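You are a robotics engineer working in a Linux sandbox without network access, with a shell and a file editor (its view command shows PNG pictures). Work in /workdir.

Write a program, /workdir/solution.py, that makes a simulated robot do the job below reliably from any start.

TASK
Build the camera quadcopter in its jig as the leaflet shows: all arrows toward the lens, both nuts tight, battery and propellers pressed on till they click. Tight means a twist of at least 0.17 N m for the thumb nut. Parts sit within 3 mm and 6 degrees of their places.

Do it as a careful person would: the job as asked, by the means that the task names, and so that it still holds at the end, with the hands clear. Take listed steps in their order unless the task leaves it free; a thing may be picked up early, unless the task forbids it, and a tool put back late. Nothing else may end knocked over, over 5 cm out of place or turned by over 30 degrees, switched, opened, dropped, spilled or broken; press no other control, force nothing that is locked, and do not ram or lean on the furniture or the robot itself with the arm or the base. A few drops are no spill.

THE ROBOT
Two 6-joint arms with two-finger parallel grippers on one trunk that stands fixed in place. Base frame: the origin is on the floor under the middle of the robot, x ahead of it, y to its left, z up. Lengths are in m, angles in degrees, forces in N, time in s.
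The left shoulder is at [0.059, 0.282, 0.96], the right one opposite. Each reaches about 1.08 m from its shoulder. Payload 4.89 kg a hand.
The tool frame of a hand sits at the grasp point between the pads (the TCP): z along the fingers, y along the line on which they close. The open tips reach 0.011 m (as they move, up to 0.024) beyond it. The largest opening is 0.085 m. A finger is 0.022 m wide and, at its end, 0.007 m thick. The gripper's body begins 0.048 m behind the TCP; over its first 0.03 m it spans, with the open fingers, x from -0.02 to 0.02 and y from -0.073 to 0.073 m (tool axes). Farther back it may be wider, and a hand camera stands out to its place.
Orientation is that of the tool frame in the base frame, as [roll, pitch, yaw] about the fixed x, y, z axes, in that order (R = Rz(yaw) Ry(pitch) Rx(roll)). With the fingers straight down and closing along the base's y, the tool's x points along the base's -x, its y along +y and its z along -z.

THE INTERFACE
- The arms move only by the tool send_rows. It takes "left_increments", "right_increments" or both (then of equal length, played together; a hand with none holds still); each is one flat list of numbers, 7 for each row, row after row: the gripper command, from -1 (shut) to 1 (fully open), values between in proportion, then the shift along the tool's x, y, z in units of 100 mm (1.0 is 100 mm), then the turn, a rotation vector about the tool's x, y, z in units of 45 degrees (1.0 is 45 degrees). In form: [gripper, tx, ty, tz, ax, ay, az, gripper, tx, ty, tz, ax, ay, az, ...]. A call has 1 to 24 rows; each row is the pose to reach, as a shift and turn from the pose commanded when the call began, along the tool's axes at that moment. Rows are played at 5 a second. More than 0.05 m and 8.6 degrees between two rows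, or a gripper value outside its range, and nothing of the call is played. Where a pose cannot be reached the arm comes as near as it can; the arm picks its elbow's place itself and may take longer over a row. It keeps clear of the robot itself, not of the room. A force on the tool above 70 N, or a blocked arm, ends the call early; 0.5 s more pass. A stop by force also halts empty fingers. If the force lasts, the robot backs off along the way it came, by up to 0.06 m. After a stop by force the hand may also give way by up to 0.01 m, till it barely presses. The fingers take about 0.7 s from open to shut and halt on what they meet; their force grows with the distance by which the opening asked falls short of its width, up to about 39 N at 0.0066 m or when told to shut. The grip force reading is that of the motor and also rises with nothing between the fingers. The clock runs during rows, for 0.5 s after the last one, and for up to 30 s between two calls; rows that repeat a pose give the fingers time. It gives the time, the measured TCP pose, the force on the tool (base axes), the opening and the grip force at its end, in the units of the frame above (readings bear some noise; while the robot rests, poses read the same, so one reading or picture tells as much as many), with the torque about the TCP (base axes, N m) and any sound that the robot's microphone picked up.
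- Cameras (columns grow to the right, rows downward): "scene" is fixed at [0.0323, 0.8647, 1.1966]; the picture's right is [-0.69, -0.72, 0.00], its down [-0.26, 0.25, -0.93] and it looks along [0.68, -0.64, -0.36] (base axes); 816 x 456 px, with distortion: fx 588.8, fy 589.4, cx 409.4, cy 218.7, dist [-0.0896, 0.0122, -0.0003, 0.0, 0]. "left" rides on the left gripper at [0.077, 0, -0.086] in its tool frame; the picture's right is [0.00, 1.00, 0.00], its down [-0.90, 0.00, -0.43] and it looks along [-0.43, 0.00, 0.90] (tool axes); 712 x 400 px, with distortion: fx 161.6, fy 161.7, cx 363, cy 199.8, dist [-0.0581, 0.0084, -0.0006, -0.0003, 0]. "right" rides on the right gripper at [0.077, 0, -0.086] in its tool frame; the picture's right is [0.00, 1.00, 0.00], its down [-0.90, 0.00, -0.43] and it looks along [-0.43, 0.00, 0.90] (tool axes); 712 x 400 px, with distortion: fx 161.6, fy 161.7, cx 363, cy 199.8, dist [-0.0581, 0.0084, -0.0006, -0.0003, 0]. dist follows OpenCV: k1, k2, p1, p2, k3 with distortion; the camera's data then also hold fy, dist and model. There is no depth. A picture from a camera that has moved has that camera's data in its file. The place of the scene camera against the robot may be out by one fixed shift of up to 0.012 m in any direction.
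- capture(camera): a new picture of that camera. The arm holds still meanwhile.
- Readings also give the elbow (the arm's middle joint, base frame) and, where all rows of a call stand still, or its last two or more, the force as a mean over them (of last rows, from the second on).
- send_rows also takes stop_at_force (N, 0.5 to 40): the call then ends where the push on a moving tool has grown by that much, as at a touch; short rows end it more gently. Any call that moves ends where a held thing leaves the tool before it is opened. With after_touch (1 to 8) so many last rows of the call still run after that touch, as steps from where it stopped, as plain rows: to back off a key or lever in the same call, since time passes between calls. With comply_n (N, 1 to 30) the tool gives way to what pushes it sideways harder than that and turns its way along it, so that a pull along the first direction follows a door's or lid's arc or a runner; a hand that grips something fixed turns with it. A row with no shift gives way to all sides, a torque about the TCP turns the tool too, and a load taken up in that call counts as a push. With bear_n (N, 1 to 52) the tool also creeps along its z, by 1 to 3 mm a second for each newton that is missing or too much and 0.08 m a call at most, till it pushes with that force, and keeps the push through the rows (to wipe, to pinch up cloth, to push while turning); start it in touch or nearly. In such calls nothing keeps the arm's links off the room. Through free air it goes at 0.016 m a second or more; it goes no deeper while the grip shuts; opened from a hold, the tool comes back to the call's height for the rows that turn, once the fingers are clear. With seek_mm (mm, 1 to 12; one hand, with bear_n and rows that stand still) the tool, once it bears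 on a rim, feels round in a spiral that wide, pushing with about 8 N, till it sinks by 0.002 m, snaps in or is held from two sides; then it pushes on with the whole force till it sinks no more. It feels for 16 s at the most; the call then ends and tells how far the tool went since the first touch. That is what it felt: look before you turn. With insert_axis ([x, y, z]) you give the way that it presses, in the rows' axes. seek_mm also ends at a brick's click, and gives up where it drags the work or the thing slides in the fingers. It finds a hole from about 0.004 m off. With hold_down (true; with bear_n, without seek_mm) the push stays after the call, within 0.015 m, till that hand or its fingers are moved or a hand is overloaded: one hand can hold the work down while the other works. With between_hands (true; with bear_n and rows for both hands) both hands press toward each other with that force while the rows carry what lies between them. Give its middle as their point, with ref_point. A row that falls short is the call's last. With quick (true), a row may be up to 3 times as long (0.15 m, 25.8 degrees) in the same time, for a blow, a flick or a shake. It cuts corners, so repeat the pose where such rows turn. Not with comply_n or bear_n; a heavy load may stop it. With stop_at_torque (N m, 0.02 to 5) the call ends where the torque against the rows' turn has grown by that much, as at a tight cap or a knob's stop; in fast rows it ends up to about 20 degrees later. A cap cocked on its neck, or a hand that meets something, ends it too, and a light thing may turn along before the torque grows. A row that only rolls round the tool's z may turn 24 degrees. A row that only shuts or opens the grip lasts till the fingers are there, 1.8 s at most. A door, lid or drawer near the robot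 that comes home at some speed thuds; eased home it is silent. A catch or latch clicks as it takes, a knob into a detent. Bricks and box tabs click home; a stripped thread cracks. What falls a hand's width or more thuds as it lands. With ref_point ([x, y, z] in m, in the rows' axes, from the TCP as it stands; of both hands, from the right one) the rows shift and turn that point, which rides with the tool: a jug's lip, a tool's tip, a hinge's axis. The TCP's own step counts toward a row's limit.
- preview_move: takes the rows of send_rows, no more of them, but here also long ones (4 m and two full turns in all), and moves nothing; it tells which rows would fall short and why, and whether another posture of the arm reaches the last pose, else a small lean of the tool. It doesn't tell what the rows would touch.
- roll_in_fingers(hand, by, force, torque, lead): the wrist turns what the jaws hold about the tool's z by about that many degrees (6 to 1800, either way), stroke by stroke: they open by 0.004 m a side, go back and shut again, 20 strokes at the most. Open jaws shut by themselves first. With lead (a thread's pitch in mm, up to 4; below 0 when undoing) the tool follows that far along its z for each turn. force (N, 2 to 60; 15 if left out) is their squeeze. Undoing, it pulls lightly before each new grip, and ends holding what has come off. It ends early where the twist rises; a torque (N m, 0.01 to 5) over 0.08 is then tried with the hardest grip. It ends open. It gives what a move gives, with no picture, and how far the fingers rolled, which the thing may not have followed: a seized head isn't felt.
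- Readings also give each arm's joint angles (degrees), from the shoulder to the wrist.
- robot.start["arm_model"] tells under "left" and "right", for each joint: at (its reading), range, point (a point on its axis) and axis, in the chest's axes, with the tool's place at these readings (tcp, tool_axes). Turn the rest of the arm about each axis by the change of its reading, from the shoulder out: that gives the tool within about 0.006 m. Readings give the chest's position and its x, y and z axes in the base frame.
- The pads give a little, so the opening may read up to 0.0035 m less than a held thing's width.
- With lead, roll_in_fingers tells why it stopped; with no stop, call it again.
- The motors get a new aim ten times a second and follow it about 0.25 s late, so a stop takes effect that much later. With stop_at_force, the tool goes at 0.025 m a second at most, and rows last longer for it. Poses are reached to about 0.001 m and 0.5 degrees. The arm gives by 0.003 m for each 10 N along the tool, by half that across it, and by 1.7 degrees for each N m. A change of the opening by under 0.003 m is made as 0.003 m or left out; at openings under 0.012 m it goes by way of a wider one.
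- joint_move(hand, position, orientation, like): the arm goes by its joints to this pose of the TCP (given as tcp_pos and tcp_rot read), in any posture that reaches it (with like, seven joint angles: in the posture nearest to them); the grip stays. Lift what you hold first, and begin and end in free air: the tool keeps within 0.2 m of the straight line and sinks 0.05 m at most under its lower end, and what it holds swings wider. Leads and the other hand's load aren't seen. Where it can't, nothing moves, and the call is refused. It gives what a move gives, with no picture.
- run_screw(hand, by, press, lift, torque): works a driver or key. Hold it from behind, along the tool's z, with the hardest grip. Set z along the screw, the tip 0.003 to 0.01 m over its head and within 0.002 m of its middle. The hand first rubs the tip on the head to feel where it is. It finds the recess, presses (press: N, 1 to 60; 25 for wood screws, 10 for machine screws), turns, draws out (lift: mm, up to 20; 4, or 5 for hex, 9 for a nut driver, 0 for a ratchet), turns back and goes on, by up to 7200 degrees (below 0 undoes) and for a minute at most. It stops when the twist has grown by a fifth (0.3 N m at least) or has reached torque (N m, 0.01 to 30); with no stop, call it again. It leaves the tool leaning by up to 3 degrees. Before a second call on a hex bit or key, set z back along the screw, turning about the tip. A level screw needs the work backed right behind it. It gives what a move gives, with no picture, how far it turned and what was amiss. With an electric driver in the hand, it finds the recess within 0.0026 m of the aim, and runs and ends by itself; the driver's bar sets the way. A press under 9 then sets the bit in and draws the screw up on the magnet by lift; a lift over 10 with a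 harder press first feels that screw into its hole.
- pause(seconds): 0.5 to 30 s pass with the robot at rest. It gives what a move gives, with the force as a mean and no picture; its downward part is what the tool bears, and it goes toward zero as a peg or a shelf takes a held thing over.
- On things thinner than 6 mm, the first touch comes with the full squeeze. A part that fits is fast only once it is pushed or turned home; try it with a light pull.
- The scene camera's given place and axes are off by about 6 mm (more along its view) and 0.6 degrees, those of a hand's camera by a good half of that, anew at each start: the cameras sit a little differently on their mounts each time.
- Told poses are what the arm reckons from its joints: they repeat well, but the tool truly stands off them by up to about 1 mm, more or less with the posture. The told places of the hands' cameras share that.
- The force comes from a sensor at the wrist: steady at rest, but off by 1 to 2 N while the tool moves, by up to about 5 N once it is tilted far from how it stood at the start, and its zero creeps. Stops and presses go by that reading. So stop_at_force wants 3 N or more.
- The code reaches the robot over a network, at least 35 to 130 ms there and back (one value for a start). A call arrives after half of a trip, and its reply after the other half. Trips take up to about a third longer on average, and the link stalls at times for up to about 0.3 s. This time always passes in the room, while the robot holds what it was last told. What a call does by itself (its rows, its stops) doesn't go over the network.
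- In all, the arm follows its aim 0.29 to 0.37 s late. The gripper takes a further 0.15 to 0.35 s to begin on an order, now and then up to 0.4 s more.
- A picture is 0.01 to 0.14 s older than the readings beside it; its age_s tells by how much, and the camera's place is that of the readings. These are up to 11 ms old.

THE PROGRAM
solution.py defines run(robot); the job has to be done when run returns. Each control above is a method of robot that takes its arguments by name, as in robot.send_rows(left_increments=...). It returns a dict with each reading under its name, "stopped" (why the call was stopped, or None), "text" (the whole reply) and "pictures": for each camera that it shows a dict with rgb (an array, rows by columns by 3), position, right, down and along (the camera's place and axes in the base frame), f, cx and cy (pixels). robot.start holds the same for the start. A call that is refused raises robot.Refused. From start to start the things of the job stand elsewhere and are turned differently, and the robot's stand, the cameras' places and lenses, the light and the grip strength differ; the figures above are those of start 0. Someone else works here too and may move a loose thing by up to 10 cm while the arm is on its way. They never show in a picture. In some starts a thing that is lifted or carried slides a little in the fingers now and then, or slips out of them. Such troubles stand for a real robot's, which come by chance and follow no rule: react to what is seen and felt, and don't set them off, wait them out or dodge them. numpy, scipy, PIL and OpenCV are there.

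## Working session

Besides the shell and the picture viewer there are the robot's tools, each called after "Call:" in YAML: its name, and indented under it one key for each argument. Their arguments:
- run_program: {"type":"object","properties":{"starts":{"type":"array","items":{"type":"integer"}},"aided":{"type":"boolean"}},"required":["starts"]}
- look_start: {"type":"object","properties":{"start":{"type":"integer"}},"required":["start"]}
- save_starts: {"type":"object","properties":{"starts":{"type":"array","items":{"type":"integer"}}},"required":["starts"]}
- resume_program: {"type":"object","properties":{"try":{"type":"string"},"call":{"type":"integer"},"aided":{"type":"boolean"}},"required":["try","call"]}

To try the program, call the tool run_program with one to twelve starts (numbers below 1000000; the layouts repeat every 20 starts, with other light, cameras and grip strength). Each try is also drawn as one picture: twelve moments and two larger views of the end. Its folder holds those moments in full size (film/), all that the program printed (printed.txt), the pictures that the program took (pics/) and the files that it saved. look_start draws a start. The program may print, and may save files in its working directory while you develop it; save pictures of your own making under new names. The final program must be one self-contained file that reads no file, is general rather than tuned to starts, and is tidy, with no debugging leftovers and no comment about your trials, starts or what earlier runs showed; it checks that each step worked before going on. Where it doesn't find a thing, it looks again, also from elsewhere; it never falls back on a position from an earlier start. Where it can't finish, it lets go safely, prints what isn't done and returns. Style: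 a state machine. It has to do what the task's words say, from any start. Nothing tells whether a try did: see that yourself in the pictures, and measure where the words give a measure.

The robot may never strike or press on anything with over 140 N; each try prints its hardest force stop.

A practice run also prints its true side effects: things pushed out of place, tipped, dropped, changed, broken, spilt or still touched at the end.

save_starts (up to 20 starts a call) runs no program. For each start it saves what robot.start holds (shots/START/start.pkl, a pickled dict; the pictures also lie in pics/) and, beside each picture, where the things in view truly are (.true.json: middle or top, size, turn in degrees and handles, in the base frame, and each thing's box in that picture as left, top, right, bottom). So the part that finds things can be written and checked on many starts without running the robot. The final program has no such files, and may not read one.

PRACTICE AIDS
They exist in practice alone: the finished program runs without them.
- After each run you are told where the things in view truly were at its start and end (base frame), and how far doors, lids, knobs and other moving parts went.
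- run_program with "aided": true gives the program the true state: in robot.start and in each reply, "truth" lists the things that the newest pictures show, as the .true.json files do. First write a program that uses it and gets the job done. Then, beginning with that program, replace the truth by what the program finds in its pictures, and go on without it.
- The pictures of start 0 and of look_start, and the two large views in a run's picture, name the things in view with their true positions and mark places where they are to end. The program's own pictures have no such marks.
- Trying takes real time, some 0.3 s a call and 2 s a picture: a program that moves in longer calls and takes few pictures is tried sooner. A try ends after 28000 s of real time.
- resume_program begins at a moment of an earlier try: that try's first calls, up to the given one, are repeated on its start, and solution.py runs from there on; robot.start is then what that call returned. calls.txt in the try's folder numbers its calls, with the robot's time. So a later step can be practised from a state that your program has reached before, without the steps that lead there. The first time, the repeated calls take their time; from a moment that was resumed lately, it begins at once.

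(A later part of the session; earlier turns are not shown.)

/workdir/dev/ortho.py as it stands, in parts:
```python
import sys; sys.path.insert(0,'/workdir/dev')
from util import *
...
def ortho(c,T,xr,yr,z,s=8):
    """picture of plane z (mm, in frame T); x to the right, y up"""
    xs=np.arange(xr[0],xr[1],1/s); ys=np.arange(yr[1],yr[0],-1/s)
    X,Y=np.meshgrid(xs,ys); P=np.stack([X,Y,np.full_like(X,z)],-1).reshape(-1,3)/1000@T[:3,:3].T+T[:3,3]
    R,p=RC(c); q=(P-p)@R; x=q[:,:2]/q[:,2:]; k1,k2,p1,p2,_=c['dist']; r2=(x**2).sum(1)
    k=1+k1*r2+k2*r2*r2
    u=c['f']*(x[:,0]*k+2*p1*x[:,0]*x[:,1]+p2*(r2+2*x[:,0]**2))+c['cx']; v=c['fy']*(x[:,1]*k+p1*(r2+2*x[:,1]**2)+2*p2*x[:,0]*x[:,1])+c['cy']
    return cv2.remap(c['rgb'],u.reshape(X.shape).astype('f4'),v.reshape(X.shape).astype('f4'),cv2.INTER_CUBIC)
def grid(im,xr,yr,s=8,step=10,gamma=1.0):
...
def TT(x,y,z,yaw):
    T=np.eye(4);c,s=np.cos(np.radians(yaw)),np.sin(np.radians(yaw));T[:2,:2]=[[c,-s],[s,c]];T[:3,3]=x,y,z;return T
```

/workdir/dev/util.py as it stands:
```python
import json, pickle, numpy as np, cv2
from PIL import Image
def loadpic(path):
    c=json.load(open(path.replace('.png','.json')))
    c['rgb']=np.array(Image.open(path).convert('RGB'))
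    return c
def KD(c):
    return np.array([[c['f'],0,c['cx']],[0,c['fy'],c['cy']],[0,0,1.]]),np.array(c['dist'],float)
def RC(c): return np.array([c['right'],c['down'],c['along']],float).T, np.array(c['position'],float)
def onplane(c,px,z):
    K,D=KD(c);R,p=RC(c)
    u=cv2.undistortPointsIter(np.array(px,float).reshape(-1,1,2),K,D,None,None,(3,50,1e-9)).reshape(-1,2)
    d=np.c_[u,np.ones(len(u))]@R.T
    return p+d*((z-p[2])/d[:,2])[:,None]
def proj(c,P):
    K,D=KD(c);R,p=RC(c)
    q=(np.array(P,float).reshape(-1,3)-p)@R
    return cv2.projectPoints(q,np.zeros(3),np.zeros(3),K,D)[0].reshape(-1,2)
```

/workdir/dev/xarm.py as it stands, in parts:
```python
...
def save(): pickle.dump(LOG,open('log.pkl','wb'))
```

View /tmp/a.png

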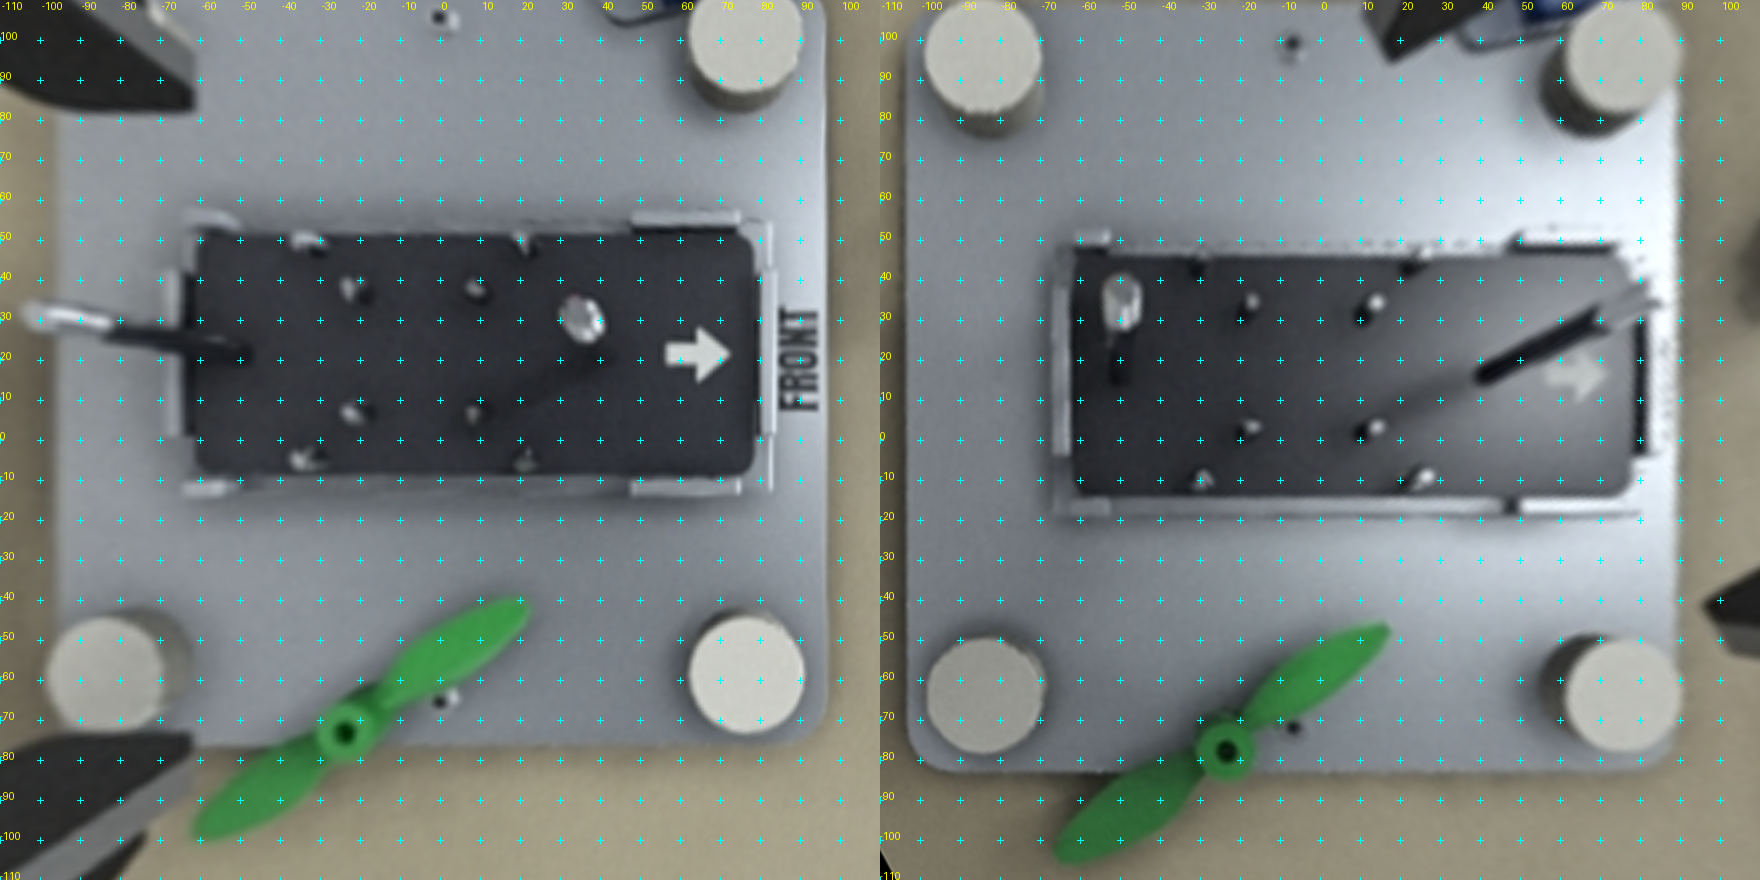

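```bash
mkdir -p /workdir/dev/src; cd /workdir; cat > dev/src/a_geometry.py <<'EOF'
import itertools

import cv2
import numpy as np
from scipy import ndimage
from scipy.spatial import ConvexHull
from scipy.spatial.transform import Rotation

MM = 0.001
X, Y, Z = np.eye(3)


# ---------------------------------------------------------------- geometry

def unit(v):
    v = np.asarray(v, float)
    return v / np.maximum(np.linalg.norm(v, axis=-1, keepdims=True), 1e-12)


def turn(axis, degrees):
    return Rotation.from_rotvec(unit(axis) * np.radians(degrees)).as_matrix()


def rotvec(rotation):
    return Rotation.from_matrix(rotation).as_rotvec()


def frame(rotation=None, origin=(0, 0, 0)):
    pose = np.eye(4)
    if rotation is not None:
        pose[:3, :3] = rotation
    pose[:3, 3] = origin
    return pose


def inverse(pose):
    return frame(pose[:3, :3].T, -pose[:3, :3].T @ pose[:3, 3])


def apply(pose, points):
    return np.asarray(points) @ pose[:3, :3].T + pose[:3, 3]


def shifted(pose, by):
    return frame(pose[:3, :3], pose[:3, 3] + by)


def nudged(pose, step):
    """The pose after a shift (step[:3]) and a turn about its own origin (step[3:])."""
    return frame(Rotation.from_rotvec(step[3:]).as_matrix() @ pose[:3, :3], pose[:3, 3] + step[:3])


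def difference(pose, start):
    """The step that nudges start into pose."""
    return np.r_[pose[:3, 3] - start[:3, 3], rotvec(pose[:3, :3] @ start[:3, :3].T)]


def angle_between(a, b):
    return float(np.degrees(np.arccos(np.clip(unit(a) @ unit(b), -1, 1))))


def align(a, b):
    """The smallest rotation that takes direction a to direction b."""
    axis = np.cross(unit(a), unit(b))
    if np.linalg.norm(axis) < 1e-9:
        axis = np.cross(a, X if abs(unit(a)[0]) < 0.9 else Y)
    return turn(axis, angle_between(a, b))


def heading(pose):
    return float(np.degrees(np.arctan2(pose[1, 0], pose[0, 0])))


def wrap(degrees):
    return (degrees + 180) % 360 - 180
EOF
cat > dev/src/b_solids.py <<'EOF'
from a_geometry import *  # DEV


# ---------------------------------------------------------------- solids that models are made of

class Solid:
    """A convex piece of a model, with the edges that a picture can show of it."""

    def __init__(self, vertices, colour, side_colour=None, axis=Z, bevel=0.0):
        self.vertices, self.colour, self.axis, self.bevel = vertices, colour, axis, bevel
        self.side_colour = side_colour or colour
        planes = ConvexHull(vertices).equations
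        self.planes = planes[np.unique(np.round(planes * [1e3, 1e3, 1e3, 1e6]), axis=0, return_index=True)[1]]
        self.face_kind = np.rint(self.planes[:, :3] @ axis).astype(int)
        self.centre = (vertices.min(0) + vertices.max(0)) / 2
        self.radius = np.linalg.norm(vertices - self.centre, axis=1).max()
        self.rims = np.zeros((0, 12))
        self.wall = None
        self.is_mark = False

    def hit(self, eye, rays):
        """Distance along each unit ray to this solid (inf where it misses), and the face met."""
        slope = rays @ self.planes[:, :3].T
        height = self.planes[:, :3] @ eye + self.planes[:, 3]
        slope[np.abs(slope) < 1e-12] = 1e-12
        crossing = -height / slope
        entry = np.where(slope < 0, crossing, -np.inf)
        face = entry.argmax(1)
        near = entry[np.arange(len(rays)), face]
        far = np.where(slope > 0, crossing, np.inf).min(1)
        return np.where((near < far) & (near > 0), near, np.inf), self.face_kind[face]

    def gap(self, points):
        """A lower bound of each point's distance from this solid, below zero inside it."""
        return (points @ self.planes[:, :3].T + self.planes[:, 3]).max(1)

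    def edges(self, eye):
        """Rows of point, tangent and the two faces' normals: the rims and the wall's outline."""
        if self.wall is None:
            return self.rims
        outline, low, high, place = self.wall
        spot = apply(inverse(place), eye)[:2]
        ahead, spokes = outline.mean(0) - spot, outline - spot
        bearing = np.arctan2(ahead[0] * spokes[:, 1] - ahead[1] * spokes[:, 0], spokes @ ahead)
        if np.ptp(bearing) > np.pi * 0.9:
            return self.rims
        count = max(1, int((high - low) / (1.2 * MM)))
        levels = low + (np.arange(count) + 0.5) / count * (high - low)
        points = np.array([[*outline[i], z] for i in (bearing.argmin(), bearing.argmax()) for z in levels])
        rows = np.zeros((len(points), 12))
        rows[:, :3], rows[:, 3:6] = apply(place, points), self.axis
        return np.vstack([self.rims, rows])


def spaced(outline, step):
    """Evenly spaced points along a closed outline, with the direction at each."""
    sides = np.roll(outline, -1, 0) - outline
    ends = np.cumsum(np.linalg.norm(sides, axis=1))
    count = max(12, int(ends[-1] / step))
    along = (np.arange(count) + 0.5) / count * ends[-1]
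    index = np.searchsorted(ends, along)
    direction = unit(sides[index])
    return outline[index] + sides[index] - direction * (ends[index] - along)[:, None], direction


def prism(outline, low, high, colour, side_colour=None, edges="tbw", bevel=0.0, place=None, step=1.5):
    """An anticlockwise outline drawn up along z (mm). edges: t(op rim), b(ottom rim), w(all)."""
    outline, low, high = np.asarray(outline, float) * MM, low * MM, high * MM
    place = np.eye(4) if place is None else place
    coarse = cv2.approxPolyDP((outline / MM).astype(np.float32), 0.12, True)[:, 0].astype(float) * MM
    corners = np.array([[x, y, z] for x, y in coarse for z in (low, high)])
    solid = Solid(apply(place, corners), colour, side_colour, place[:3, 2], bevel * MM)
    points, direction = spaced(outline, step * MM)
    for letter, level, up in (("t", high, 1), ("b", low, -1)):
        if letter in edges:
            rows = np.zeros((len(points), 4, 3))
            rows[:, 0, :2], rows[:, 0, 2], rows[:, 1, :2] = points, level, direction
            rows[:, 2, :2], rows[:, 3, 2] = direction[:, ::-1] * [1, -1], up
            rows = rows @ place[:3, :3].T
            rows[:, 0] += place[:3, 3]
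            solid.rims = np.vstack([solid.rims, rows.reshape(-1, 12)])
    if "w" in edges:
        solid.wall = outline, low, high, place
    return solid


def circle(x, y, radius):
    angles = np.linspace(0, 2 * np.pi, 48, endpoint=False)
    return np.c_[x + radius * np.cos(angles), y + radius * np.sin(angles)]


def oblong(x0, x1, y0, y1, corner=0.0):
    (x0, x1), (y0, y1) = sorted((x0, x1)), sorted((y0, y1))
    centres = [(x1 - corner, y1 - corner), (x0 + corner, y1 - corner),
               (x0 + corner, y0 + corner), (x1 - corner, y0 + corner)]
    sweep = np.linspace(0, np.pi / 2, 6 if corner else 1)
    return np.array([[x + corner * np.cos(a), y + corner * np.sin(a)]
                     for i, (x, y) in enumerate(centres) for a in sweep + i * np.pi / 2])


def mark(outline, level, colour, facing=1, edges=True, place=None):
    """Something flat on a face: print, or the mouth of a hole."""
    low, high = sorted((level, level + 0.03 * facing))
    solid = prism(outline, low, high, colour, edges="tb"[facing < 0] if edges else "", place=place, step=0.9)
    solid.is_mark = True
    return solid


def arrow(tail, neck, tip, stem, head, level):
    return [mark(oblong(tail, neck + 0.3, -stem, stem), level, "white"),
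            mark([(neck, -head), (tip, 0), (neck, head)], level, "white")]


def lump(points, colour):
    return Solid(np.asarray(points, float) * MM, colour)


class Model:
    """A rigid thing, made of convex solids."""

    def __init__(self, solids):
        self.solids = solids
        self.bulk = [s for s in solids if not s.is_mark]
        self.vertices = np.vstack([s.vertices for s in self.bulk])
        self.centres = np.array([s.centre for s in solids])
        self.radii = np.array([s.radius for s in solids])
        self.centre = (self.vertices.min(0) + self.vertices.max(0)) / 2
        self.radius = np.linalg.norm(self.vertices - self.centre, axis=1).max()
        self.palette = np.array([[s.colour, s.side_colour, s.colour] for s in solids] + [[""] * 3])

    def cast(self, eye, rays):
        """For unit rays in the model's frame: distance, solid (-1: none) and kind of face met first."""
        depth = np.full(len(rays), np.inf)
        which, face = np.full(len(rays), -1), np.zeros(len(rays), int)
        offsets = self.centres - eye
        close = (offsets ** 2).sum(1) - (rays @ offsets.T) ** 2 < self.radii ** 2
        for i in np.flatnonzero(close.any(0)):
            rows = np.flatnonzero(close[:, i])
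            distance, kind = self.solids[i].hit(eye, rays[rows])
            nearer = distance < depth[rows]
            rows = rows[nearer]
            depth[rows], which[rows], face[rows] = distance[nearer], i, kind[nearer]
        return depth, which, face

    def colours(self, which, face):
        return self.palette[which, face + 1]

    def edges(self, eye):
        """All edge rows as seen from the eye, and the solid that each belongs to."""
        rows = [s.edges(eye) for s in self.solids]
        return np.vstack(rows), np.repeat(np.arange(len(rows)), [len(r) for r in rows])

    def gap(self, points):
        """A lower bound of each point's distance from the model."""
        return np.min([s.gap(points) for s in self.bulk], axis=0)
EOF
cat > dev/src/d_edges.py <<'EOF'
from b_solids import *  # DEV


# ---------------------------------------------------------------- pictures, and edges in them

# For each colour, the mix of red, green and blue that falls on leaving a patch of it.
FADES = {"dark": (-1, -1, -1), "hole": (-1, -1, -1), "white": (1, 1, 1), "cream": (1, 1, 1),
         "green": (-1.5, 2, -0.7), "orange": (1.5, -0.9, -1), "red": (1.2, -1.5, -0.4),
         "purple": (0.3, -1.5, 1.2), "blue": (-1.6, 0, 1.2), "gold": (1, 0.4, -1.9),
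         "yellow": (0.8, 0.7, -1.9), "pink": (1.2, -1.6, 0.6), "grey": (-1, 0, 1.2)}


class View:
    """One picture of a hand's camera, with the camera's pose and lens."""

    def __init__(self, picture, mount):
        self.rgb = np.asarray(picture["rgb"], np.float32)
        self.smooth = cv2.GaussianBlur(self.rgb, (0, 0), 0.6)
        axes = np.array([picture["right"], picture["down"], picture["along"]], float).T
        self.told = frame(Rotation.from_matrix(axes).as_matrix(), picture["position"])
        self.focal = np.array([picture["f"], picture.get("fy", picture["f"])])
        self.middle = np.array([picture["cx"], picture["cy"]])
        self.lens = np.asarray(picture.get("dist", np.zeros(5)), float)
        self.size = np.array(self.rgb.shape[1::-1])
        self.screens = []
        self.remount(mount)

    def remount(self, mount):
        self.pose = self.told @ mount
        self.eye = self.pose[:3, 3]

    def project(self, points):
        """Pixels of points in the base frame; far outside the picture for those behind the camera."""
        local = (points - self.eye) @ self.pose[:3, :3]
        depth = np.maximum(local[..., 2], 1e-4)
        x, y = np.clip(local[..., 0] / depth, -4, 4), np.clip(local[..., 1] / depth, -4, 4)
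        k1, k2, p1, p2, k3 = self.lens
        r2 = x * x + y * y
        swell = 1 + r2 * (k1 + r2 * (k2 + r2 * k3))
        return np.stack([x * swell + 2 * p1 * x * y + p2 * (r2 + 2 * x * x),
                         y * swell + 2 * p2 * x * y + p1 * (r2 + 2 * y * y)], -1) * self.focal + self.middle

    def rays(self, pixels):
        matrix = np.array([[self.focal[0], 0, self.middle[0]], [0, self.focal[1], self.middle[1]], [0, 0, 1]])
        flat = cv2.undistortPointsIter(np.asarray(pixels, float).reshape(-1, 1, 2), matrix, self.lens,
                                       None, None, (cv2.TERM_CRITERIA_COUNT, 20, 0))[:, 0]
        return unit(np.c_[flat, np.ones(len(flat))]) @ self.pose[:3, :3].T

    def inside(self, pixels, margin=0):
        return ((pixels >= margin) & (pixels <= self.size - 1 - margin)).all(-1)

    def hidden(self, points, screens=()):
        """Which points lie behind the hand itself or behind one of the (model, pose) screens."""
        offsets = points - self.eye
        distance = np.linalg.norm(offsets, axis=1)
        rays = offsets / distance[:, None]
        covered = np.zeros(len(points), bool)
        for model, pose in [*self.screens, *screens]:
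            to_centre = apply(pose, model.centre) - self.eye
            rows = np.flatnonzero(to_centre @ to_centre - (rays @ to_centre) ** 2 < model.radius ** 2)
            if len(rows):
                depth = model.cast(apply(inverse(pose), self.eye), rays[rows] @ pose[:3, :3])[0]
                covered[rows] |= depth < distance[rows] - 0.7 * MM
        return covered


def sample(image, pixels):
    """Bilinear samples of an image at an array (rows by columns by 2) of pixels."""
    return cv2.remap(image, pixels.astype(np.float32), None, cv2.INTER_LINEAR, borderMode=cv2.BORDER_REPLICATE)


class Outline:
    """The edges that a model at a pose should show in a view, as points with a way across each."""

    def __init__(self, view, model, pose, screens=(), stride=1):
        eye = apply(inverse(pose), view.eye)
        rows, owner = model.edges(eye)
        self.index = np.arange(len(rows))[::stride]
        points, tangent, wall, cap = rows[::stride].reshape(-1, 4, 3).transpose(1, 0, 2)
        owner = owner[::stride]
        across = unit(np.cross(points - eye, tangent))
        across *= np.where((across * (wall + cap)).sum(1) < 0, -1, 1)[:, None]
        shares = (across * wall).sum(1), (across * cap).sum(1)
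        rounding = np.array([s.bevel for s in model.solids])[owner] * (shares[0] + shares[1] - 1)
        points = points - across * np.where((shares[0] > 0) & (shares[1] > 0), rounding, 0)[:, None]

        pixels = view.project(apply(pose, points))
        along = view.project(apply(pose, points + tangent * MM * 0.1)) - pixels
        normal = unit(along[:, ::-1] * [1, -1])
        gain = ((view.project(apply(pose, points + across * MM * 0.1)) - pixels) * normal).sum(1) / (MM * 0.1)
        normal *= np.sign(gain)[:, None]
        gain = np.maximum(np.abs(gain), 1.0)

        probes = points + across * (np.array([-2.2, -0.9, 0.9, 2.2])[:, None] / gain)[..., None]
        depth, which, face = (a.reshape(4, -1) for a in model.cast(eye, unit(probes - eye).reshape(-1, 3)))
        colour = model.colours(which, face)
        flip = (which[1] != owner) | ((which[2] == owner) & (face[2] != 0))
        depth, which, face, colour = (np.where(flip, a[::-1], a) for a in (depth, which, face, colour))
        sign = np.where(flip, -1.0, 1.0)[:, None]
        distance = np.linalg.norm(points - eye, axis=1)
        keep = ((which[1] == owner) & (colour[1] != colour[2]) & np.isin(colour[1], list(FADES))
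                & (np.minimum(depth[1], depth[2]) > distance - 4 / gain) & view.inside(pixels, 4))
        keep[keep] &= ~view.hidden(apply(pose, probes[0][keep]), screens)
        keep[keep] &= ~view.hidden(apply(pose, probes[3][keep]), screens)
        lone = ((colour[0] == colour[1]) & (face[0] == face[1]) & (colour[3] == colour[2]) & (face[3] == face[2]))

        self.view, self.index = view, self.index[keep]
        self.points, self.pixels = apply(pose, points[keep]), pixels[keep]
        self.normal = (normal * sign)[keep]
        self.slope = (across * sign * gain[:, None])[keep] @ pose[:3, :3].T
        self.colour, self.beyond = colour[1][keep], colour[2][keep]
        self.trust = (np.where(lone, 1.0, 0.3) * np.minimum(1, np.linalg.norm(along, axis=1) * 10))[keep]
        self.offset = self.weight = np.zeros(len(self.points))

    def measure(self, reach):
        """Find each edge in the picture within reach pixels: sets offset (pixels) and weight."""
        if not len(self.points):
            return self
        steps = np.arange(-np.ceil(reach) - 2, np.ceil(reach) + 2.1, 0.5)
        spots = self.pixels[:, None] + self.normal[:, None] * steps[:, None]
        sideways = self.normal[:, None, ::-1] * [0.8, -0.8]
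        profile = sum(sample(self.view.smooth, spots + k * sideways) for k in (-1, 0, 1)) / 3
        drop = profile[:, :-2] - profile[:, 2:]
        wide = profile[:, :-6] - profile[:, 6:]
        drop, steps = drop[:, 2:-2], steps[3:-3]
        fade = unit([FADES[c] for c in self.colour])
        polarity = np.clip(np.einsum("nkc,nc->nk", unit(wide), fade) * 4 + 0.3, 0, 1)
        strength = np.linalg.norm(drop, axis=2)
        peaks = np.zeros(strength.shape, bool)
        peaks[:, 1:-1] = (strength[:, 1:-1] >= strength[:, :-2]) & (strength[:, 1:-1] >= strength[:, 2:])
        merit = np.sqrt(strength) * polarity * peaks * np.exp(-0.5 * (steps / reach) ** 2)
        rows, best = np.arange(len(merit)), np.clip(merit.argmax(1), 1, len(steps) - 2)
        before, at, after = (strength[rows, best + k] for k in (-1, 0, 1))
        self.offset = steps[best] + 0.25 * np.clip((after - before) / np.maximum(2 * at - before - after, 1e-6), -1, 1)
        clarity = np.clip((at - 2.5) / 9, 0, 1) * polarity[rows, best] * (merit[rows, best] > 0)
        self.weight = self.trust * clarity
        return self

    def jacobian(self, about):
        return np.c_[self.slope, np.cross(self.points - about, self.slope)]


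def robust_step(jacobian, offset, weight, scale, stiffness, pull):
    """The step that best explains the offsets, outliers aside, against a prior; and its information."""
    step = np.zeros(jacobian.shape[1])
    for widen in (3, 2, 1.4, 1, 1):
        kept = weight / (1 + ((offset - jacobian @ step) / (scale * widen)) ** 2) ** 2
        information = (jacobian.T * kept) @ jacobian + stiffness
        step = np.linalg.solve(information, jacobian.T @ (kept * offset) + stiffness @ pull)
    return step, information
EOF
cat > dev/calib0.py <<'EOF'
import sys; sys.path[:0]=['/workdir/dev','/workdir/dev/src']
from d_edges import *
import pickle
from PIL import Image, ImageDraw
np.set_printoptions(precision=3,suppress=True,linewidth=200)
def overlay(view,outs,s=5,box=None,pad=12,gamma=0.7):
    px=np.vstack([o.pixels for o in outs])
    if box is None:
        lo=np.maximum(px.min(0)-pad,0).astype(int);hi=np.minimum(px.max(0)+pad,view.size).astype(int)
    else: lo,hi=np.array(box[:2]),np.array(box[2:])
    im=Image.fromarray((255*(view.rgb[lo[1]:hi[1],lo[0]:hi[0]]/255)**gamma).astype('u1')).resize(tuple(((hi-lo)*s).astype(int)),Image.BICUBIC)
    d=ImageDraw.Draw(im)
    for o in outs:
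        for p,n,f,w in zip(o.pixels,o.normal,o.offset,o.weight):
            a=(p-lo+.5)*s;b=(p+n*f-lo+.5)*s
            if w>0.1: d.line([*a,*b],fill='red')
            d.rectangle([a[0]-.5,a[1]-.5,a[0]+.5,a[1]+.5],fill='cyan' if w>0.1 else 'magenta')
    return im
def sheet(ims,path,cols=3,cell=(600,500)):
    rows=(len(ims)+cols-1)//cols
    W=Image.new('RGB',(cols*cell[0],rows*cell[1]))
    for i,im in enumerate(ims):
        k=min(cell[0]/im.width,cell[1]/im.height)
        if k<1: im=im.resize((int(im.width*k),int(im.height*k)),Image.LANCZOS)
        W.paste(im,((i%cols)*cell[0],(i//cols)*cell[1]))
    W.save(path)
def fitshape(build,par,free,sets,mounts,fitmount=(),reaches=(6,4,3,2,1.5,1.5),prior_tilt=0.02,quiet=False,psig=2.0):
    """sets: list of dict(views=[(view,key)],pose=T, screens). returns par"""
    par=dict(par); keys=list(fitmount)
    for reach in reaches:
        M=build(**par); Mp=[]
        for k in free:
            for e in (0.01,-0.01,0.003,-0.003):
                m=build(**{**par,k:par[k]+e})
                if [len(s.rims) for s in m.solids]==[len(s.rims) for s in M.solids] and len(m.edges(np.array([1.,1,1]))[0])==len(M.edges(np.array([1.,1,1]))[0]): break
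            Mp.append((m,e))
        n=6*len(sets)+6*len(keys)+len(free); J=[];D=[];W=[];ID=[]
        for si,S in enumerate(sets):
            S['outs']=[]
            for vi,(v,key) in enumerate(S['views']):
                v.remount(mounts[key]); T=S['pose']
                o=Outline(v,M,T,S.get('screens',())).measure(reach); S['outs'].append(o)
                j=np.zeros((len(o.points),n)); j[:,6*si:6*si+6]=o.jacobian(T[:3,3])
                if key in keys:
                    jj=-o.jacobian(v.eye); R=v.pose[:3,:3]; a=6*len(sets)+6*keys.index(key)
                    j[:,a:a+3]=jj[:,:3]@R; j[:,a+3:a+6]=jj[:,3:]@R
                eye=apply(inverse(T),v.eye); r0=M.edges(eye)[0]; P0=r0[o.index,:3]
                for i,(m,e) in enumerate(Mp):
                    r1=m.edges(eye)[0]
                    if len(r1)!=len(r0): continue
                    dP=(r1[o.index,:3]-P0)/e; dP[np.linalg.norm(dP,axis=1)>0.005]=0
                    j[:,n-len(free)+i]=((dP@T[:3,:3].T)*o.slope).sum(1)
                J.append(j);D.append(o.offset);W.append(o.weight);ID+= [(si,vi)]*len(j)
        J=np.vstack(J);D=np.concatenate(D);W=np.concatenate(W)
        st=np.r_[np.tile(1/np.array([.01,.01,.01,.1,.1,.1])**2,len(sets)+len(keys)),np.full(len(free),1/psig**2)]; pull=np.zeros(n)
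        for si,S in enumerate(sets):
            if 'z' in S:
                st[6*si+2]=1/1e-6**2; pull[6*si+2]=S['z']-S['pose'][2,3]
                st[6*si+3:6*si+5]=1/1e-5**2; pull[6*si+3:6*si+5]=rotvec(align(S['pose'][:3,2],Z))[:2]
        step,H=robust_step(J,D,W,max(0.35,reach/4),np.diag(st),pull)
        for si,S in enumerate(sets): S['pose']=nudged(S['pose'],step[6*si:6*si+6])
        for i,k in enumerate(keys):
            s=step[6*len(sets)+6*i:][:6]; mounts[k]=mounts[k]@nudged(np.eye(4),s)
        for i,k in enumerate(free): par[k]+=step[n-len(free)+i]
        res=D-J@step
    g=W>0.25
    if not quiet:
        sd=np.sqrt(np.diag(np.linalg.inv(H)))*0.5
        print('n',g.sum(),'median|r|',np.median(np.abs(res[g])).round(3),'in0.5',(np.abs(res[g])<.5).mean().round(3))
        print({k:f'{par[k]:.2f}+-{sd[n-len(free)+i]:.2f}' for i,k in enumerate(free)})
        for S in sets: print(' pose',S['pose'][:3,3]*1000,Rotation.from_matrix(S['pose'][:3,:3]).as_euler('xyz',degrees=True))
        for k in keys: print(' mount',k,mounts[k][:3,3]*1000,np.degrees(rotvec(mounts[k][:3,:3])))
    return par
def hand_model(width):
    w=width*500; tip=11+57*(np.sqrt(1-((w-5.1)/57)**2)-0.755)
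    S=[]
    for s in (-1,1):
        S.append(prism(oblong(-12,12,s*w,s*(w+8.5)),tip-40,tip+0.7,'hand',edges=''))
        S.append(lump([(x,s*y,z) for x in (-15,15) for y,z in ((w+2,tip-36),(w+6,tip-20),(w+16,tip-36),(w+32,tip-62),(75,-75),(5,-75))],'hand'))
    S.append(prism(oblong(-38,38,-45,45,30),-130,-62,'hand',edges=''))
    return Model(S)
def mkview(c,mount=np.eye(4)):
    v=View(c,mount); v.screens=[(hand_model(c['width']),frame(c['tR'],c['tp']))]; v.c=c; return v
EOF
cat > dev/m_jig.py <<'EOF'
from calib0 import *
def jig(pad=80,padr=14.2,padz=16,x0=-58,x1=82,w=30,cr=6,bz=16,half=95,pz=6,pcr=9,t=61,nk=69,tip=77,st=3,hd=7):
    S=[prism(oblong(-half,half,-half,half,pcr),0,pz,'grey','metal',edges='t',step=4),
       prism(oblong(x0,x1,-w,w,cr),bz-3,bz,'dark',edges='t',step=2),
       prism(oblong(x0-4,x1+4,-w-4,w+4),pz,bz-3,'metal',edges='')]
    S+=[prism(circle(a*pad,b*pad,padr),pz,padz,'cream','shade',edges='t',step=2) for a in(-1,1) for b in(-1,1)]
    S+=arrow(t,nk,tip,st,hd,bz)
    S+=[prism(circle(x,0,2.8),bz,bz+55,'metal',edges='') for x in (45,-45)]
    for s in(-1,1):
        S+=[prism(oblong(51,79,s*(w+.3),s*(w+4)),bz-3,bz+3,'dark',edges=''),prism(oblong(-60,-48,s*(w+.3),s*(w+4)),bz-3,bz+3,'dark',edges='')]
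    S+=[prism(oblong(x1+.3,x1+4,-21,21),bz-3,bz+3,'dark',edges=''),prism(oblong(x0-.3,x0-4,-21,21),bz-3,bz+3,'dark',edges='')]
    return Model(S)
if __name__=='__main__':
    import inspect
    L=pickle.load(open('/workdir/runs/003_start0/log.pkl','rb'))
    par={k:v.default for k,v in inspect.signature(jig).parameters.items()}
    for mode in ('cam','tool'):
        V=[mkview(c) for c in L[:10]]
        if mode=='tool':
            nom=frame(Rotation.from_euler('xyz',[-25.5,0,90.05],degrees=True).as_matrix(),[.0768,0,-.086])
            for v in V: v.told=frame(v.c['tR'],v.c['tp'])@nom
        S=dict(views=[(v,'left') for v in V],pose=frame(turn(Z,180),[.780,.150,.74]))
        mounts={'left':np.eye(4)}
        fitshape(jig,par,[],[S],mounts,['left'],reaches=(8,8,6,4,3),quiet=True)
        p=fitshape(jig,par,['pad','padr','x0','x1','w','bz','half','pz','t','nk','tip','st','hd','cr','pcr'],[S],mounts,['left'],reaches=(3,2,2,1.5,1.5,1.5))
        M=jig(**p)
        for v,_ in S['views']:
            o=Outline(v,M,S['pose']).measure(1.5)
            s,H=robust_step(o.jacobian(S['pose'][:3,3]),o.offset,o.weight,.35,np.eye(6),np.zeros(6))
            print('   ',s[:3]*1000,np.degrees(s[3:]))
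        if mode=='cam': sheet([overlay(o.view,[o],4) for o in S['outs'][:4]],'/tmp/a.png',2,(900,750))
EOF
cd dev; time python3 m_jig.py
```

```text
n 4270 median|r| 0.125 in0.5 0.931
{'pad': '77.58+-0.12', 'padr': '13.91+-0.03', 'x0': '-56.01+-0.15', 'x1': '79.47+-0.16', 'w': '29.34+-0.05', 'bz': '15.97+-0.14', 'half': '99.69+-0.15', 'pz': '4.45+-0.14', 't': '58.25+-0.13', 'nk': '65.55+-0.13', 'tip': '74.09+-0.20', 'st': '2.58+-0.06', 'hd': '7.33+-0.18', 'cr': '5.15+-0.30', 'pcr': '12.36+-0.20'}
 pose [778.383 149.432 732.832] [ -0.055   0.029 173.964]
 mount left [ 8.436 -2.394 12.632] [-0.007 -2.696  5.502]
    [ 0.149 -0.057  0.632] [-0.146  0.069  0.209]
    [0.004 0.038 0.583] [-0.134 -0.008  0.28 ]
    [ 0.104 -0.023  0.642] [-0.095  0.057  0.252]
    [ 0.177 -0.058  0.737] [0.145 0.009 0.261]
    [0.058 0.1   0.61 ] [ 0.112 -0.076  0.257]
    [0.238 0.025 0.716] [0.122 0.026 0.25 ]
    [ 0.03  -0.036  0.673] [0.047 0.029 0.187]
    [0.194 0.242 0.705] [-0.161  0.06   0.232]
    [-0.094 -0.056  0.521] [0.131 0.081 0.237]
    [0.054 0.099 0.78 ] [0.14  0.072 0.235]
n 4145 median|r| 0.129 in0.5 0.925
{'pad': '77.64+-0.12', 'padr': '13.92+-0.03', 'x0': '-55.95+-0.15', 'x1': '79.52+-0.16', 'w': '29.34+-0.05', 'bz': '16.07+-0.14', 'half': '99.82+-0.15', 'pz': '4.32+-0.15', 't': '58.27+-0.13', 'nk': '65.59+-0.13', 'tip': '74.13+-0.20', 'st': '2.58+-0.06', 'hd': '7.32+-0.18', 'cr': '5.12+-0.33', 'pcr': '12.36+-0.22'}
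 pose [782.215 150.557 753.233] [  -0.033    0.028 -173.606]
 mount left [-3.459  6.247 -6.114] [ 0.068  2.651 -5.7  ]
    [ 0.051 -0.038 -1.593] [-0.145 -0.101 -0.127]
    [-0.126  0.007 -1.379] [-0.078 -0.05  -0.027]
    [ 0.134  0.093 -1.615] [-0.052 -0.013  0.007]
    [-0.077 -0.024 -1.552] [0.045 0.098 0.006]
    [-0.049 -0.057 -1.79 ] [ 0.108 -0.019 -0.02 ]
    [-0.029  0.117 -1.734] [0.043 0.062 0.01 ]
    [-0.075 -0.024 -1.513] [-0.006 -0.083 -0.064]
    [-0.239  0.147 -1.679] [-0.148 -0.006 -0.122]
    [ 0.025 -0.048 -1.591] [0.084 0.067 0.021]
    [ 0.175  0.033 -1.464] [0.033 0.077 0.011]
real	0m3.616s
user	0m4.605s
sys	0m0.369s
```

View /tmp/a.png

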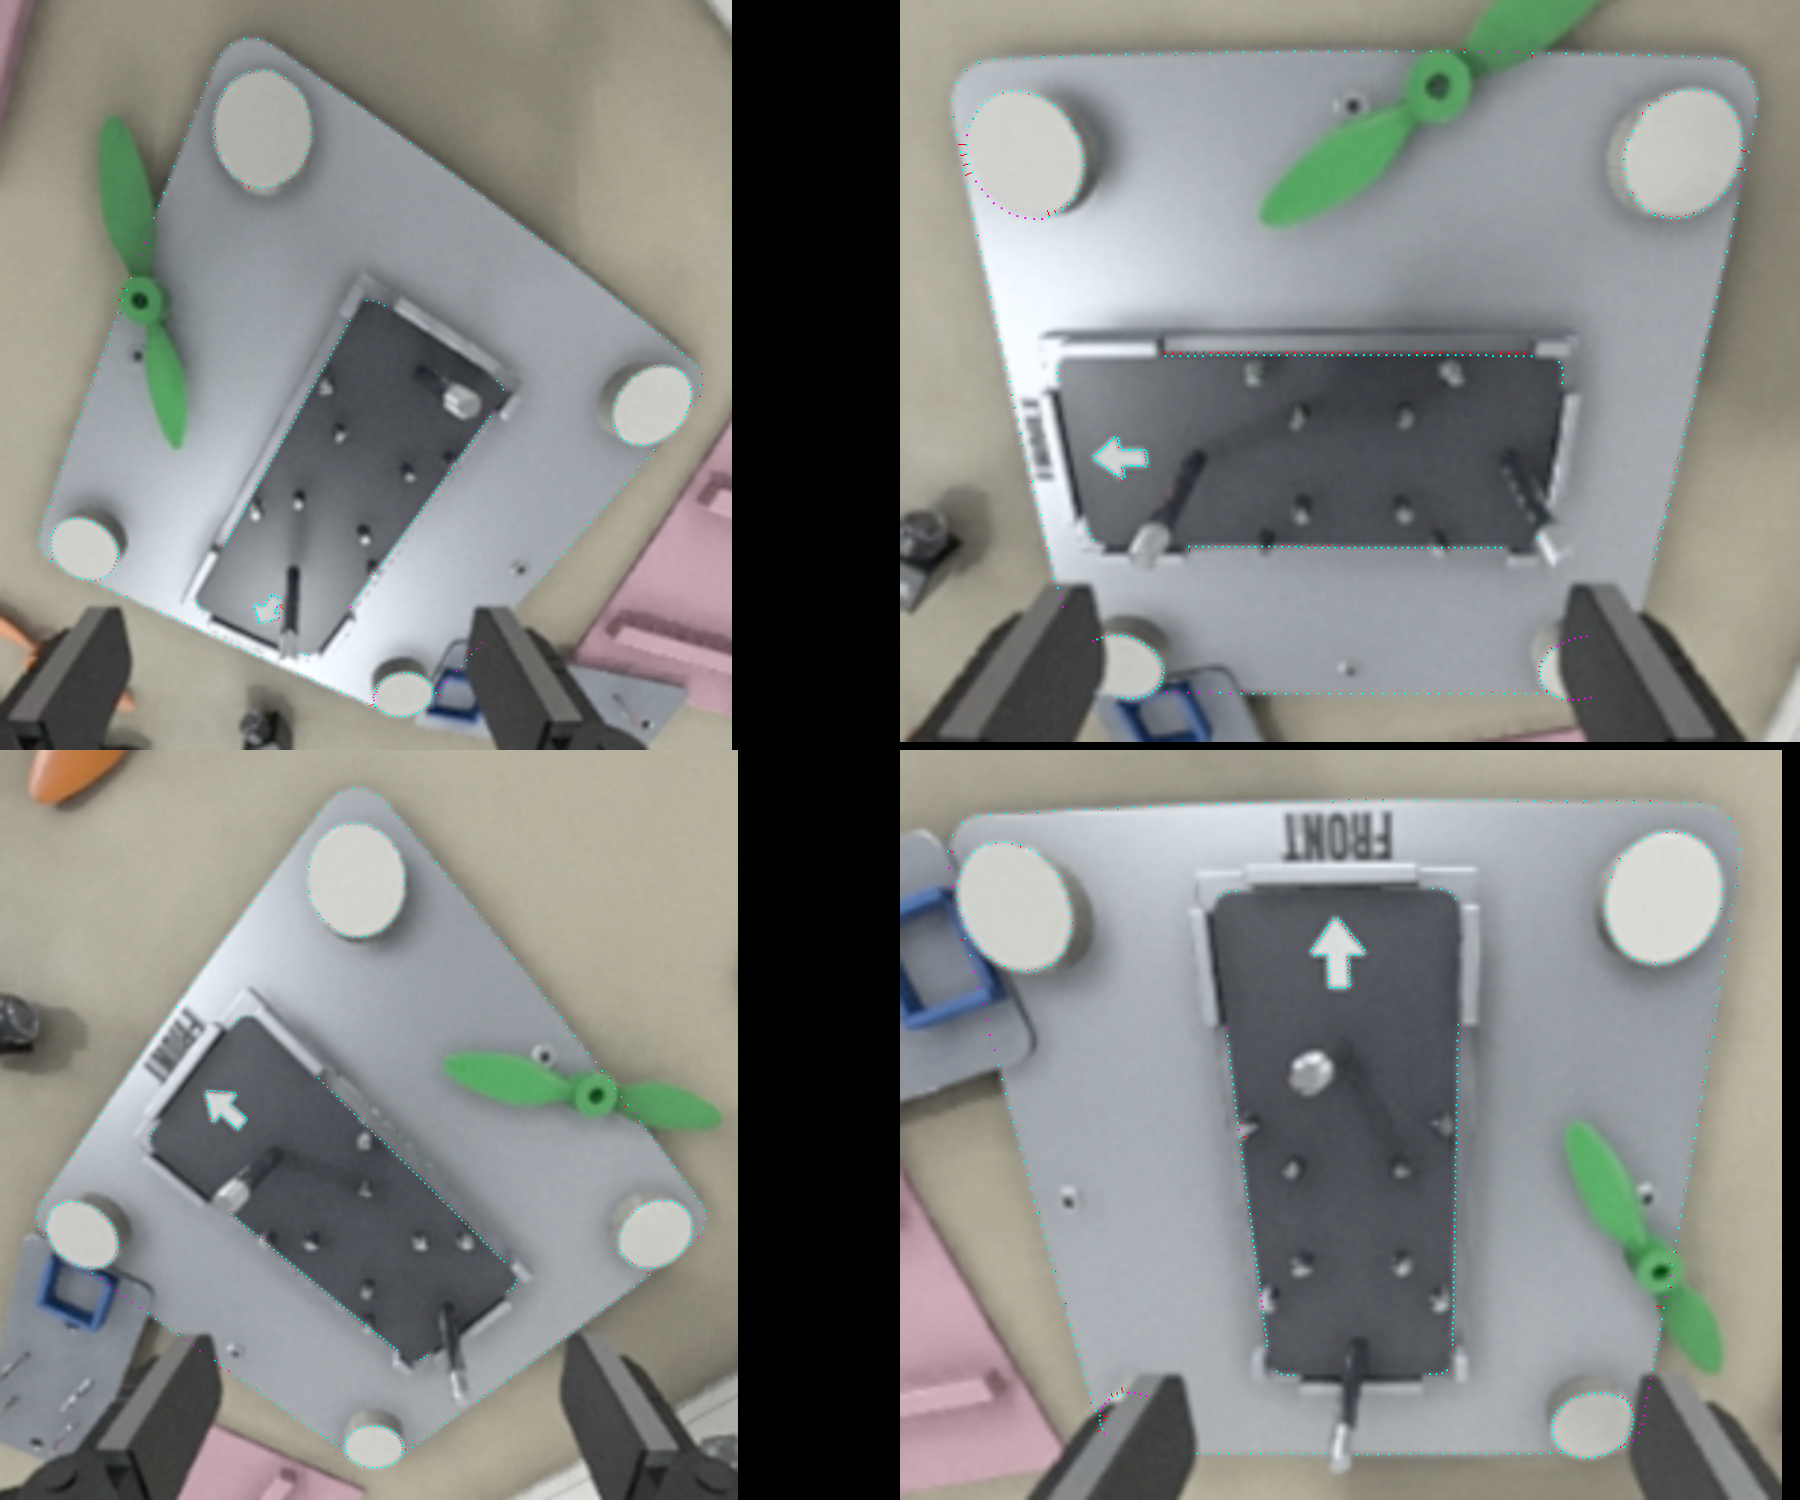

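```bash
cd /workdir/dev; cat > m_jig2.py <<'EOF'
from m_jig import *
import inspect
L=pickle.load(open('/workdir/runs/003_start0/log.pkl','rb'))
par={k:v.default for k,v in inspect.signature(jig).parameters.items()}
par.update(pad=77.6,padr=13.9,x0=-56,x1=79.5,w=29.3,half=99.7,pz=4.5,t=58.3,nk=65.6,tip=74.1,st=2.6,hd=7.3,cr=5,pcr=12)
for mode in ('cam','tool'):
    idx=list(range(10))+[22,23,24,25,32,33,34,35]
    V=[mkview(L[i]) for i in idx+[10,11,12,13]]
    if mode=='tool':
        nom=frame(Rotation.from_euler('xyz',[-25.5,0,90.05],degrees=True).as_matrix(),[.0768,0,-.086])
        for v in V: v.told=frame(v.c['tR'],v.c['tp'])@nom
    S=dict(views=[(v,'left') for v in V[:-4]],pose=frame(turn(Z,180),[.780,.150,.742]),z=0.742)
    mounts={'left':np.eye(4)}
    fitshape(jig,par,[],[S],mounts,['left'],reaches=(8,8,6,4,3,2,2))
    S['views']=[(v,'left') for v in V]; del S['z']
    fitshape(jig,par,[],[S],mounts,['left'],reaches=(8,6,4,3,2,2))
    p=fitshape(jig,par,['pad','padr','x0','x1','w','bz','half','pz','t','nk','tip','st','hd','cr','pcr'],[S],mounts,['left'],reaches=(3,2,2,1.5,1.5,1.5))
    M=jig(**p)
    for v,_ in S['views']:
        o=Outline(v,M,S['pose']).measure(1.5)
        s,H=robust_step(o.jacobian(S['pose'][:3,3]),o.offset,o.weight,.35,np.diag([1,1,1,1e8,1e8,1e8]),np.zeros(6))
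        print('   ',v.c['tag'],s[:3]*1000,int(o.weight.sum()))
    if mode=='cam': sheet([overlay(o.view,[o],2,box=(100,0,620,260)) for o in S['outs'][-4:]],'/tmp/a.png',2,(900,450))
EOF
python3 m_jig2.py
```

```text
n 5816 median|r| 0.171 in0.5 0.867
{}
 pose [780.313 149.792 742.   ] [   0.       0.    -179.952]
 mount left [2.943 1.065 4.002] [-0.01  -0.155 -0.009]
n 6778 median|r| 0.186 in0.5 0.844
{}
 pose [780.309 149.779 742.084] [   0.031    0.035 -179.959]
 mount left [2.909 1.106 3.897] [-0.013 -0.15   0.009]
n 6783 median|r| 0.17 in0.5 0.884
{'pad': '77.76+-0.02', 'padr': '13.96+-0.01', 'x0': '-55.94+-0.08', 'x1': '79.49+-0.09', 'w': '29.34+-0.03', 'bz': '16.39+-0.04', 'half': '99.97+-0.02', 'pz': '4.31+-0.04', 't': '58.15+-0.05', 'nk': '65.50+-0.04', 'tip': '73.96+-0.12', 'st': '2.50+-0.04', 'hd': '7.17+-0.12', 'cr': '4.92+-0.27', 'pcr': '12.38+-0.17'}
 pose [780.361 149.72  741.836] [  -0.017    0.033 -179.958]
 mount left [2.848 1.153 3.931] [ 0.027 -0.144  0.012]
    jig [ 0.043  0.056 -0.067] 361
    jig [-0.228  0.095 -0.159] 311
    jig [-0.056 -0.108 -0.072] 359
    jig [ 0.063 -0.071  0.051] 365
    jig [-0.033  0.06  -0.071] 396
    jig [ 0.171  0.014 -0.008] 383
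    jig [-0.11   0.02  -0.021] 367
    jig [-0.019  0.279 -0.157] 277
    jig [-0.254 -0.103 -0.297] 312
    jig [ 0.01   0.082 -0.117] 296
    prop [ 0.095  0.148 -0.004] 185
    prop [-0.448  0.989  0.65 ] 32
    prop [-0.152  0.248 -0.085] 137
    prop [-0.304 -0.35  -0.583] 79
    cam [ 0.072 -0.177 -0.001] 233
    cam [-0.115  0.004  0.484] 266
    cam [-0.513  0.008  0.49 ] 155
    cam [ 0.007 -0.007  0.026] 240
    jig_close [-0.1   -0.107  0.183] 218
    jig_close [ 0.109 -0.298  0.236] 168
    jigf_close [ 0.078  0.009 -0.147] 264
    jigf_close [ 0.045 -0.256 -0.054] 193
n 5811 median|r| 0.186 in0.5 0.86
{}
 pose [780.133 149.97  742.   ] [  0.      0.    179.998]
 mount left [2.777 1.008 3.978] [-0.017 -0.15   0.063]
n 6783 median|r| 0.196 in0.5 0.847
{}
 pose [780.134 149.998 742.232] [   0.024    0.04  -179.965]
 mount left [2.717 1.023 3.759] [-0.042 -0.136  0.044]
n 6770 median|r| 0.163 in0.5 0.896
{'pad': '77.80+-0.02', 'padr': '13.95+-0.01', 'x0': '-55.92+-0.09', 'x1': '79.58+-0.08', 'w': '29.36+-0.02', 'bz': '16.33+-0.04', 'half': '100.03+-0.02', 'pz': '4.26+-0.04', 't': '58.26+-0.05', 'nk': '65.64+-0.04', 'tip': '73.97+-0.10', 'st': '2.55+-0.04', 'hd': '7.10+-0.10', 'cr': '4.92+-0.24', 'pcr': '12.46+-0.18'}
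 pose [780.185 149.953 742.027] [  -0.027    0.06  -179.982]
 mount left [2.756 1.133 3.697] [ 0.009 -0.15   0.045]
    jig [ 0.062 -0.092 -0.075] 361
    jig [-0.124 -0.027  0.034] 311
    jig [ 0.106  0.11  -0.088] 357
    jig [-0.163 -0.066 -0.   ] 362
    jig [-0.005 -0.118 -0.28 ] 395
    jig [-0.003  0.017 -0.326] 383
    jig [ 0.078 -0.063 -0.055] 364
    jig [-0.302  0.091 -0.328] 275
    jig [ 0.07  -0.182 -0.18 ] 311
    jig [ 0.275  0.127 -0.174] 296
    prop [-0.071  0.215  0.105] 184
    prop [-0.232  0.591  0.625] 32
    prop [-0.111  0.243 -0.069] 137
    prop [-0.248 -0.288 -0.607] 79
    cam [ 0.002 -0.07   0.101] 234
    cam [-0.071 -0.038  0.195] 265
    cam [0.136 0.113 0.289] 152
    cam [-0.147  0.197  0.151] 242
    jig_close [ 0.032 -0.097 -0.088] 218
    jig_close [-0.12  -0.107  0.094] 166
    jigf_close [-0.012  0.142  0.129] 264
    jigf_close [-0.313  0.013  0.001] 194
```

```bash
cd /workdir/dev; cat > m_jig3.py <<'EOF'
from m_jig import *
import inspect
L=pickle.load(open('/workdir/runs/003_start0/log.pkl','rb'))
par={k:v.default for k,v in inspect.signature(jig).parameters.items()}
par.update(pad=77.78,padr=14,padz=18,bz=18.2,x0=-56,x1=79.5,w=29.3,half=100,pz=6,t=58.2,nk=65.6,tip=74,st=2.55,hd=7.1,cr=5,pcr=12.4)
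mounts={'left':nudged(np.eye(4),np.r_[.00285,.00115,.0039,np.radians([.03,-.144,.012])]),'right':np.eye(4)}
S=dict(views=[(mkview(L[i]),'right') for i in [37,38,39,40,42,43,44,45]],pose=frame(turn(Z,180),[.780,.150,.740]),z=0.740)
fitshape(jig,par,[],[S],mounts,['right'],reaches=(8,8,6,4,3,2,2))
S['views']+=[(mkview(L[i]),'right') for i in [41,46,47,48,49,50,51,53]]; del S['z']
fitshape(jig,par,[],[S],mounts,['right'],reaches=(4,3,2,2,1.5))
pickle.dump(mounts,open('mounts003.pkl','wb'))
from ortho import ortho,grid,TT
def cal(c):
    v=View(c,mounts[c['side']]); d=dict(c); d['position']=v.eye; d['right'],d['down'],d['along']=v.pose[:3,:3].T; return d
def o(k,T,xr,yr,z,s=8): return grid(ortho(cal(L[k]),T,xr,yr,z,s),xr,yr,s,5 if s>=10 else 10,0.6)
W=Image.new('RGB',(1800,1500))
W.paste(o(15,TT(.699,.506,.74,14),(-62,62),(-22,22),10,7),(0,0))
W.paste(o(16,TT(.699,.506,.74,14),(-62,62),(-22,22),33,7),(900,0))
W.paste(o(43,TT(.726,-.008,.745,-165-90+180),(-74,74),(-32,32),3,6),(0,320))
W.paste(o(50,TT(.843,-.102,.753,-78-90),(-74,74),(-32,32),3,6),(900,320))
W.paste(o(23,TT(.697,.338,.74,8),(-55,55),(-14,14),7,8),(0,720))
W.paste(o(28,TT(.639,.378,.74,2),(-55,55),(-14,14),7,8),(900,720))
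W.paste(o(54,TT(.817,-.247,.74,-168-90),(-25,25),(-25,25),9,10),(0,980))
W.paste(o(34,TT(.638,.113,.74,145-90),(-20,20),(-20,20),22,10),(520,980))
W.paste(o(66,TT(.645,-.305,.74,30),(-40,40),(-25,25),24,10),(950,980))
W.save('/tmp/a.png')
EOF
python3 m_jig3.py
```

```text
n 1356 median|r| 0.197 in0.5 0.875
{}
 pose [780.447 149.637 740.   ] [ -0.      0.    179.963]
 mount right [-1.212  0.812  1.385] [ 0.172  0.138 -0.243]
n 2071 median|r| 0.229 in0.5 0.789
{}
 pose [780.419 149.771 740.314] [  -0.156   -0.045 -179.993]
 mount right [-1.068  0.862  1.113] [ 0.176  0.089 -0.279]
```

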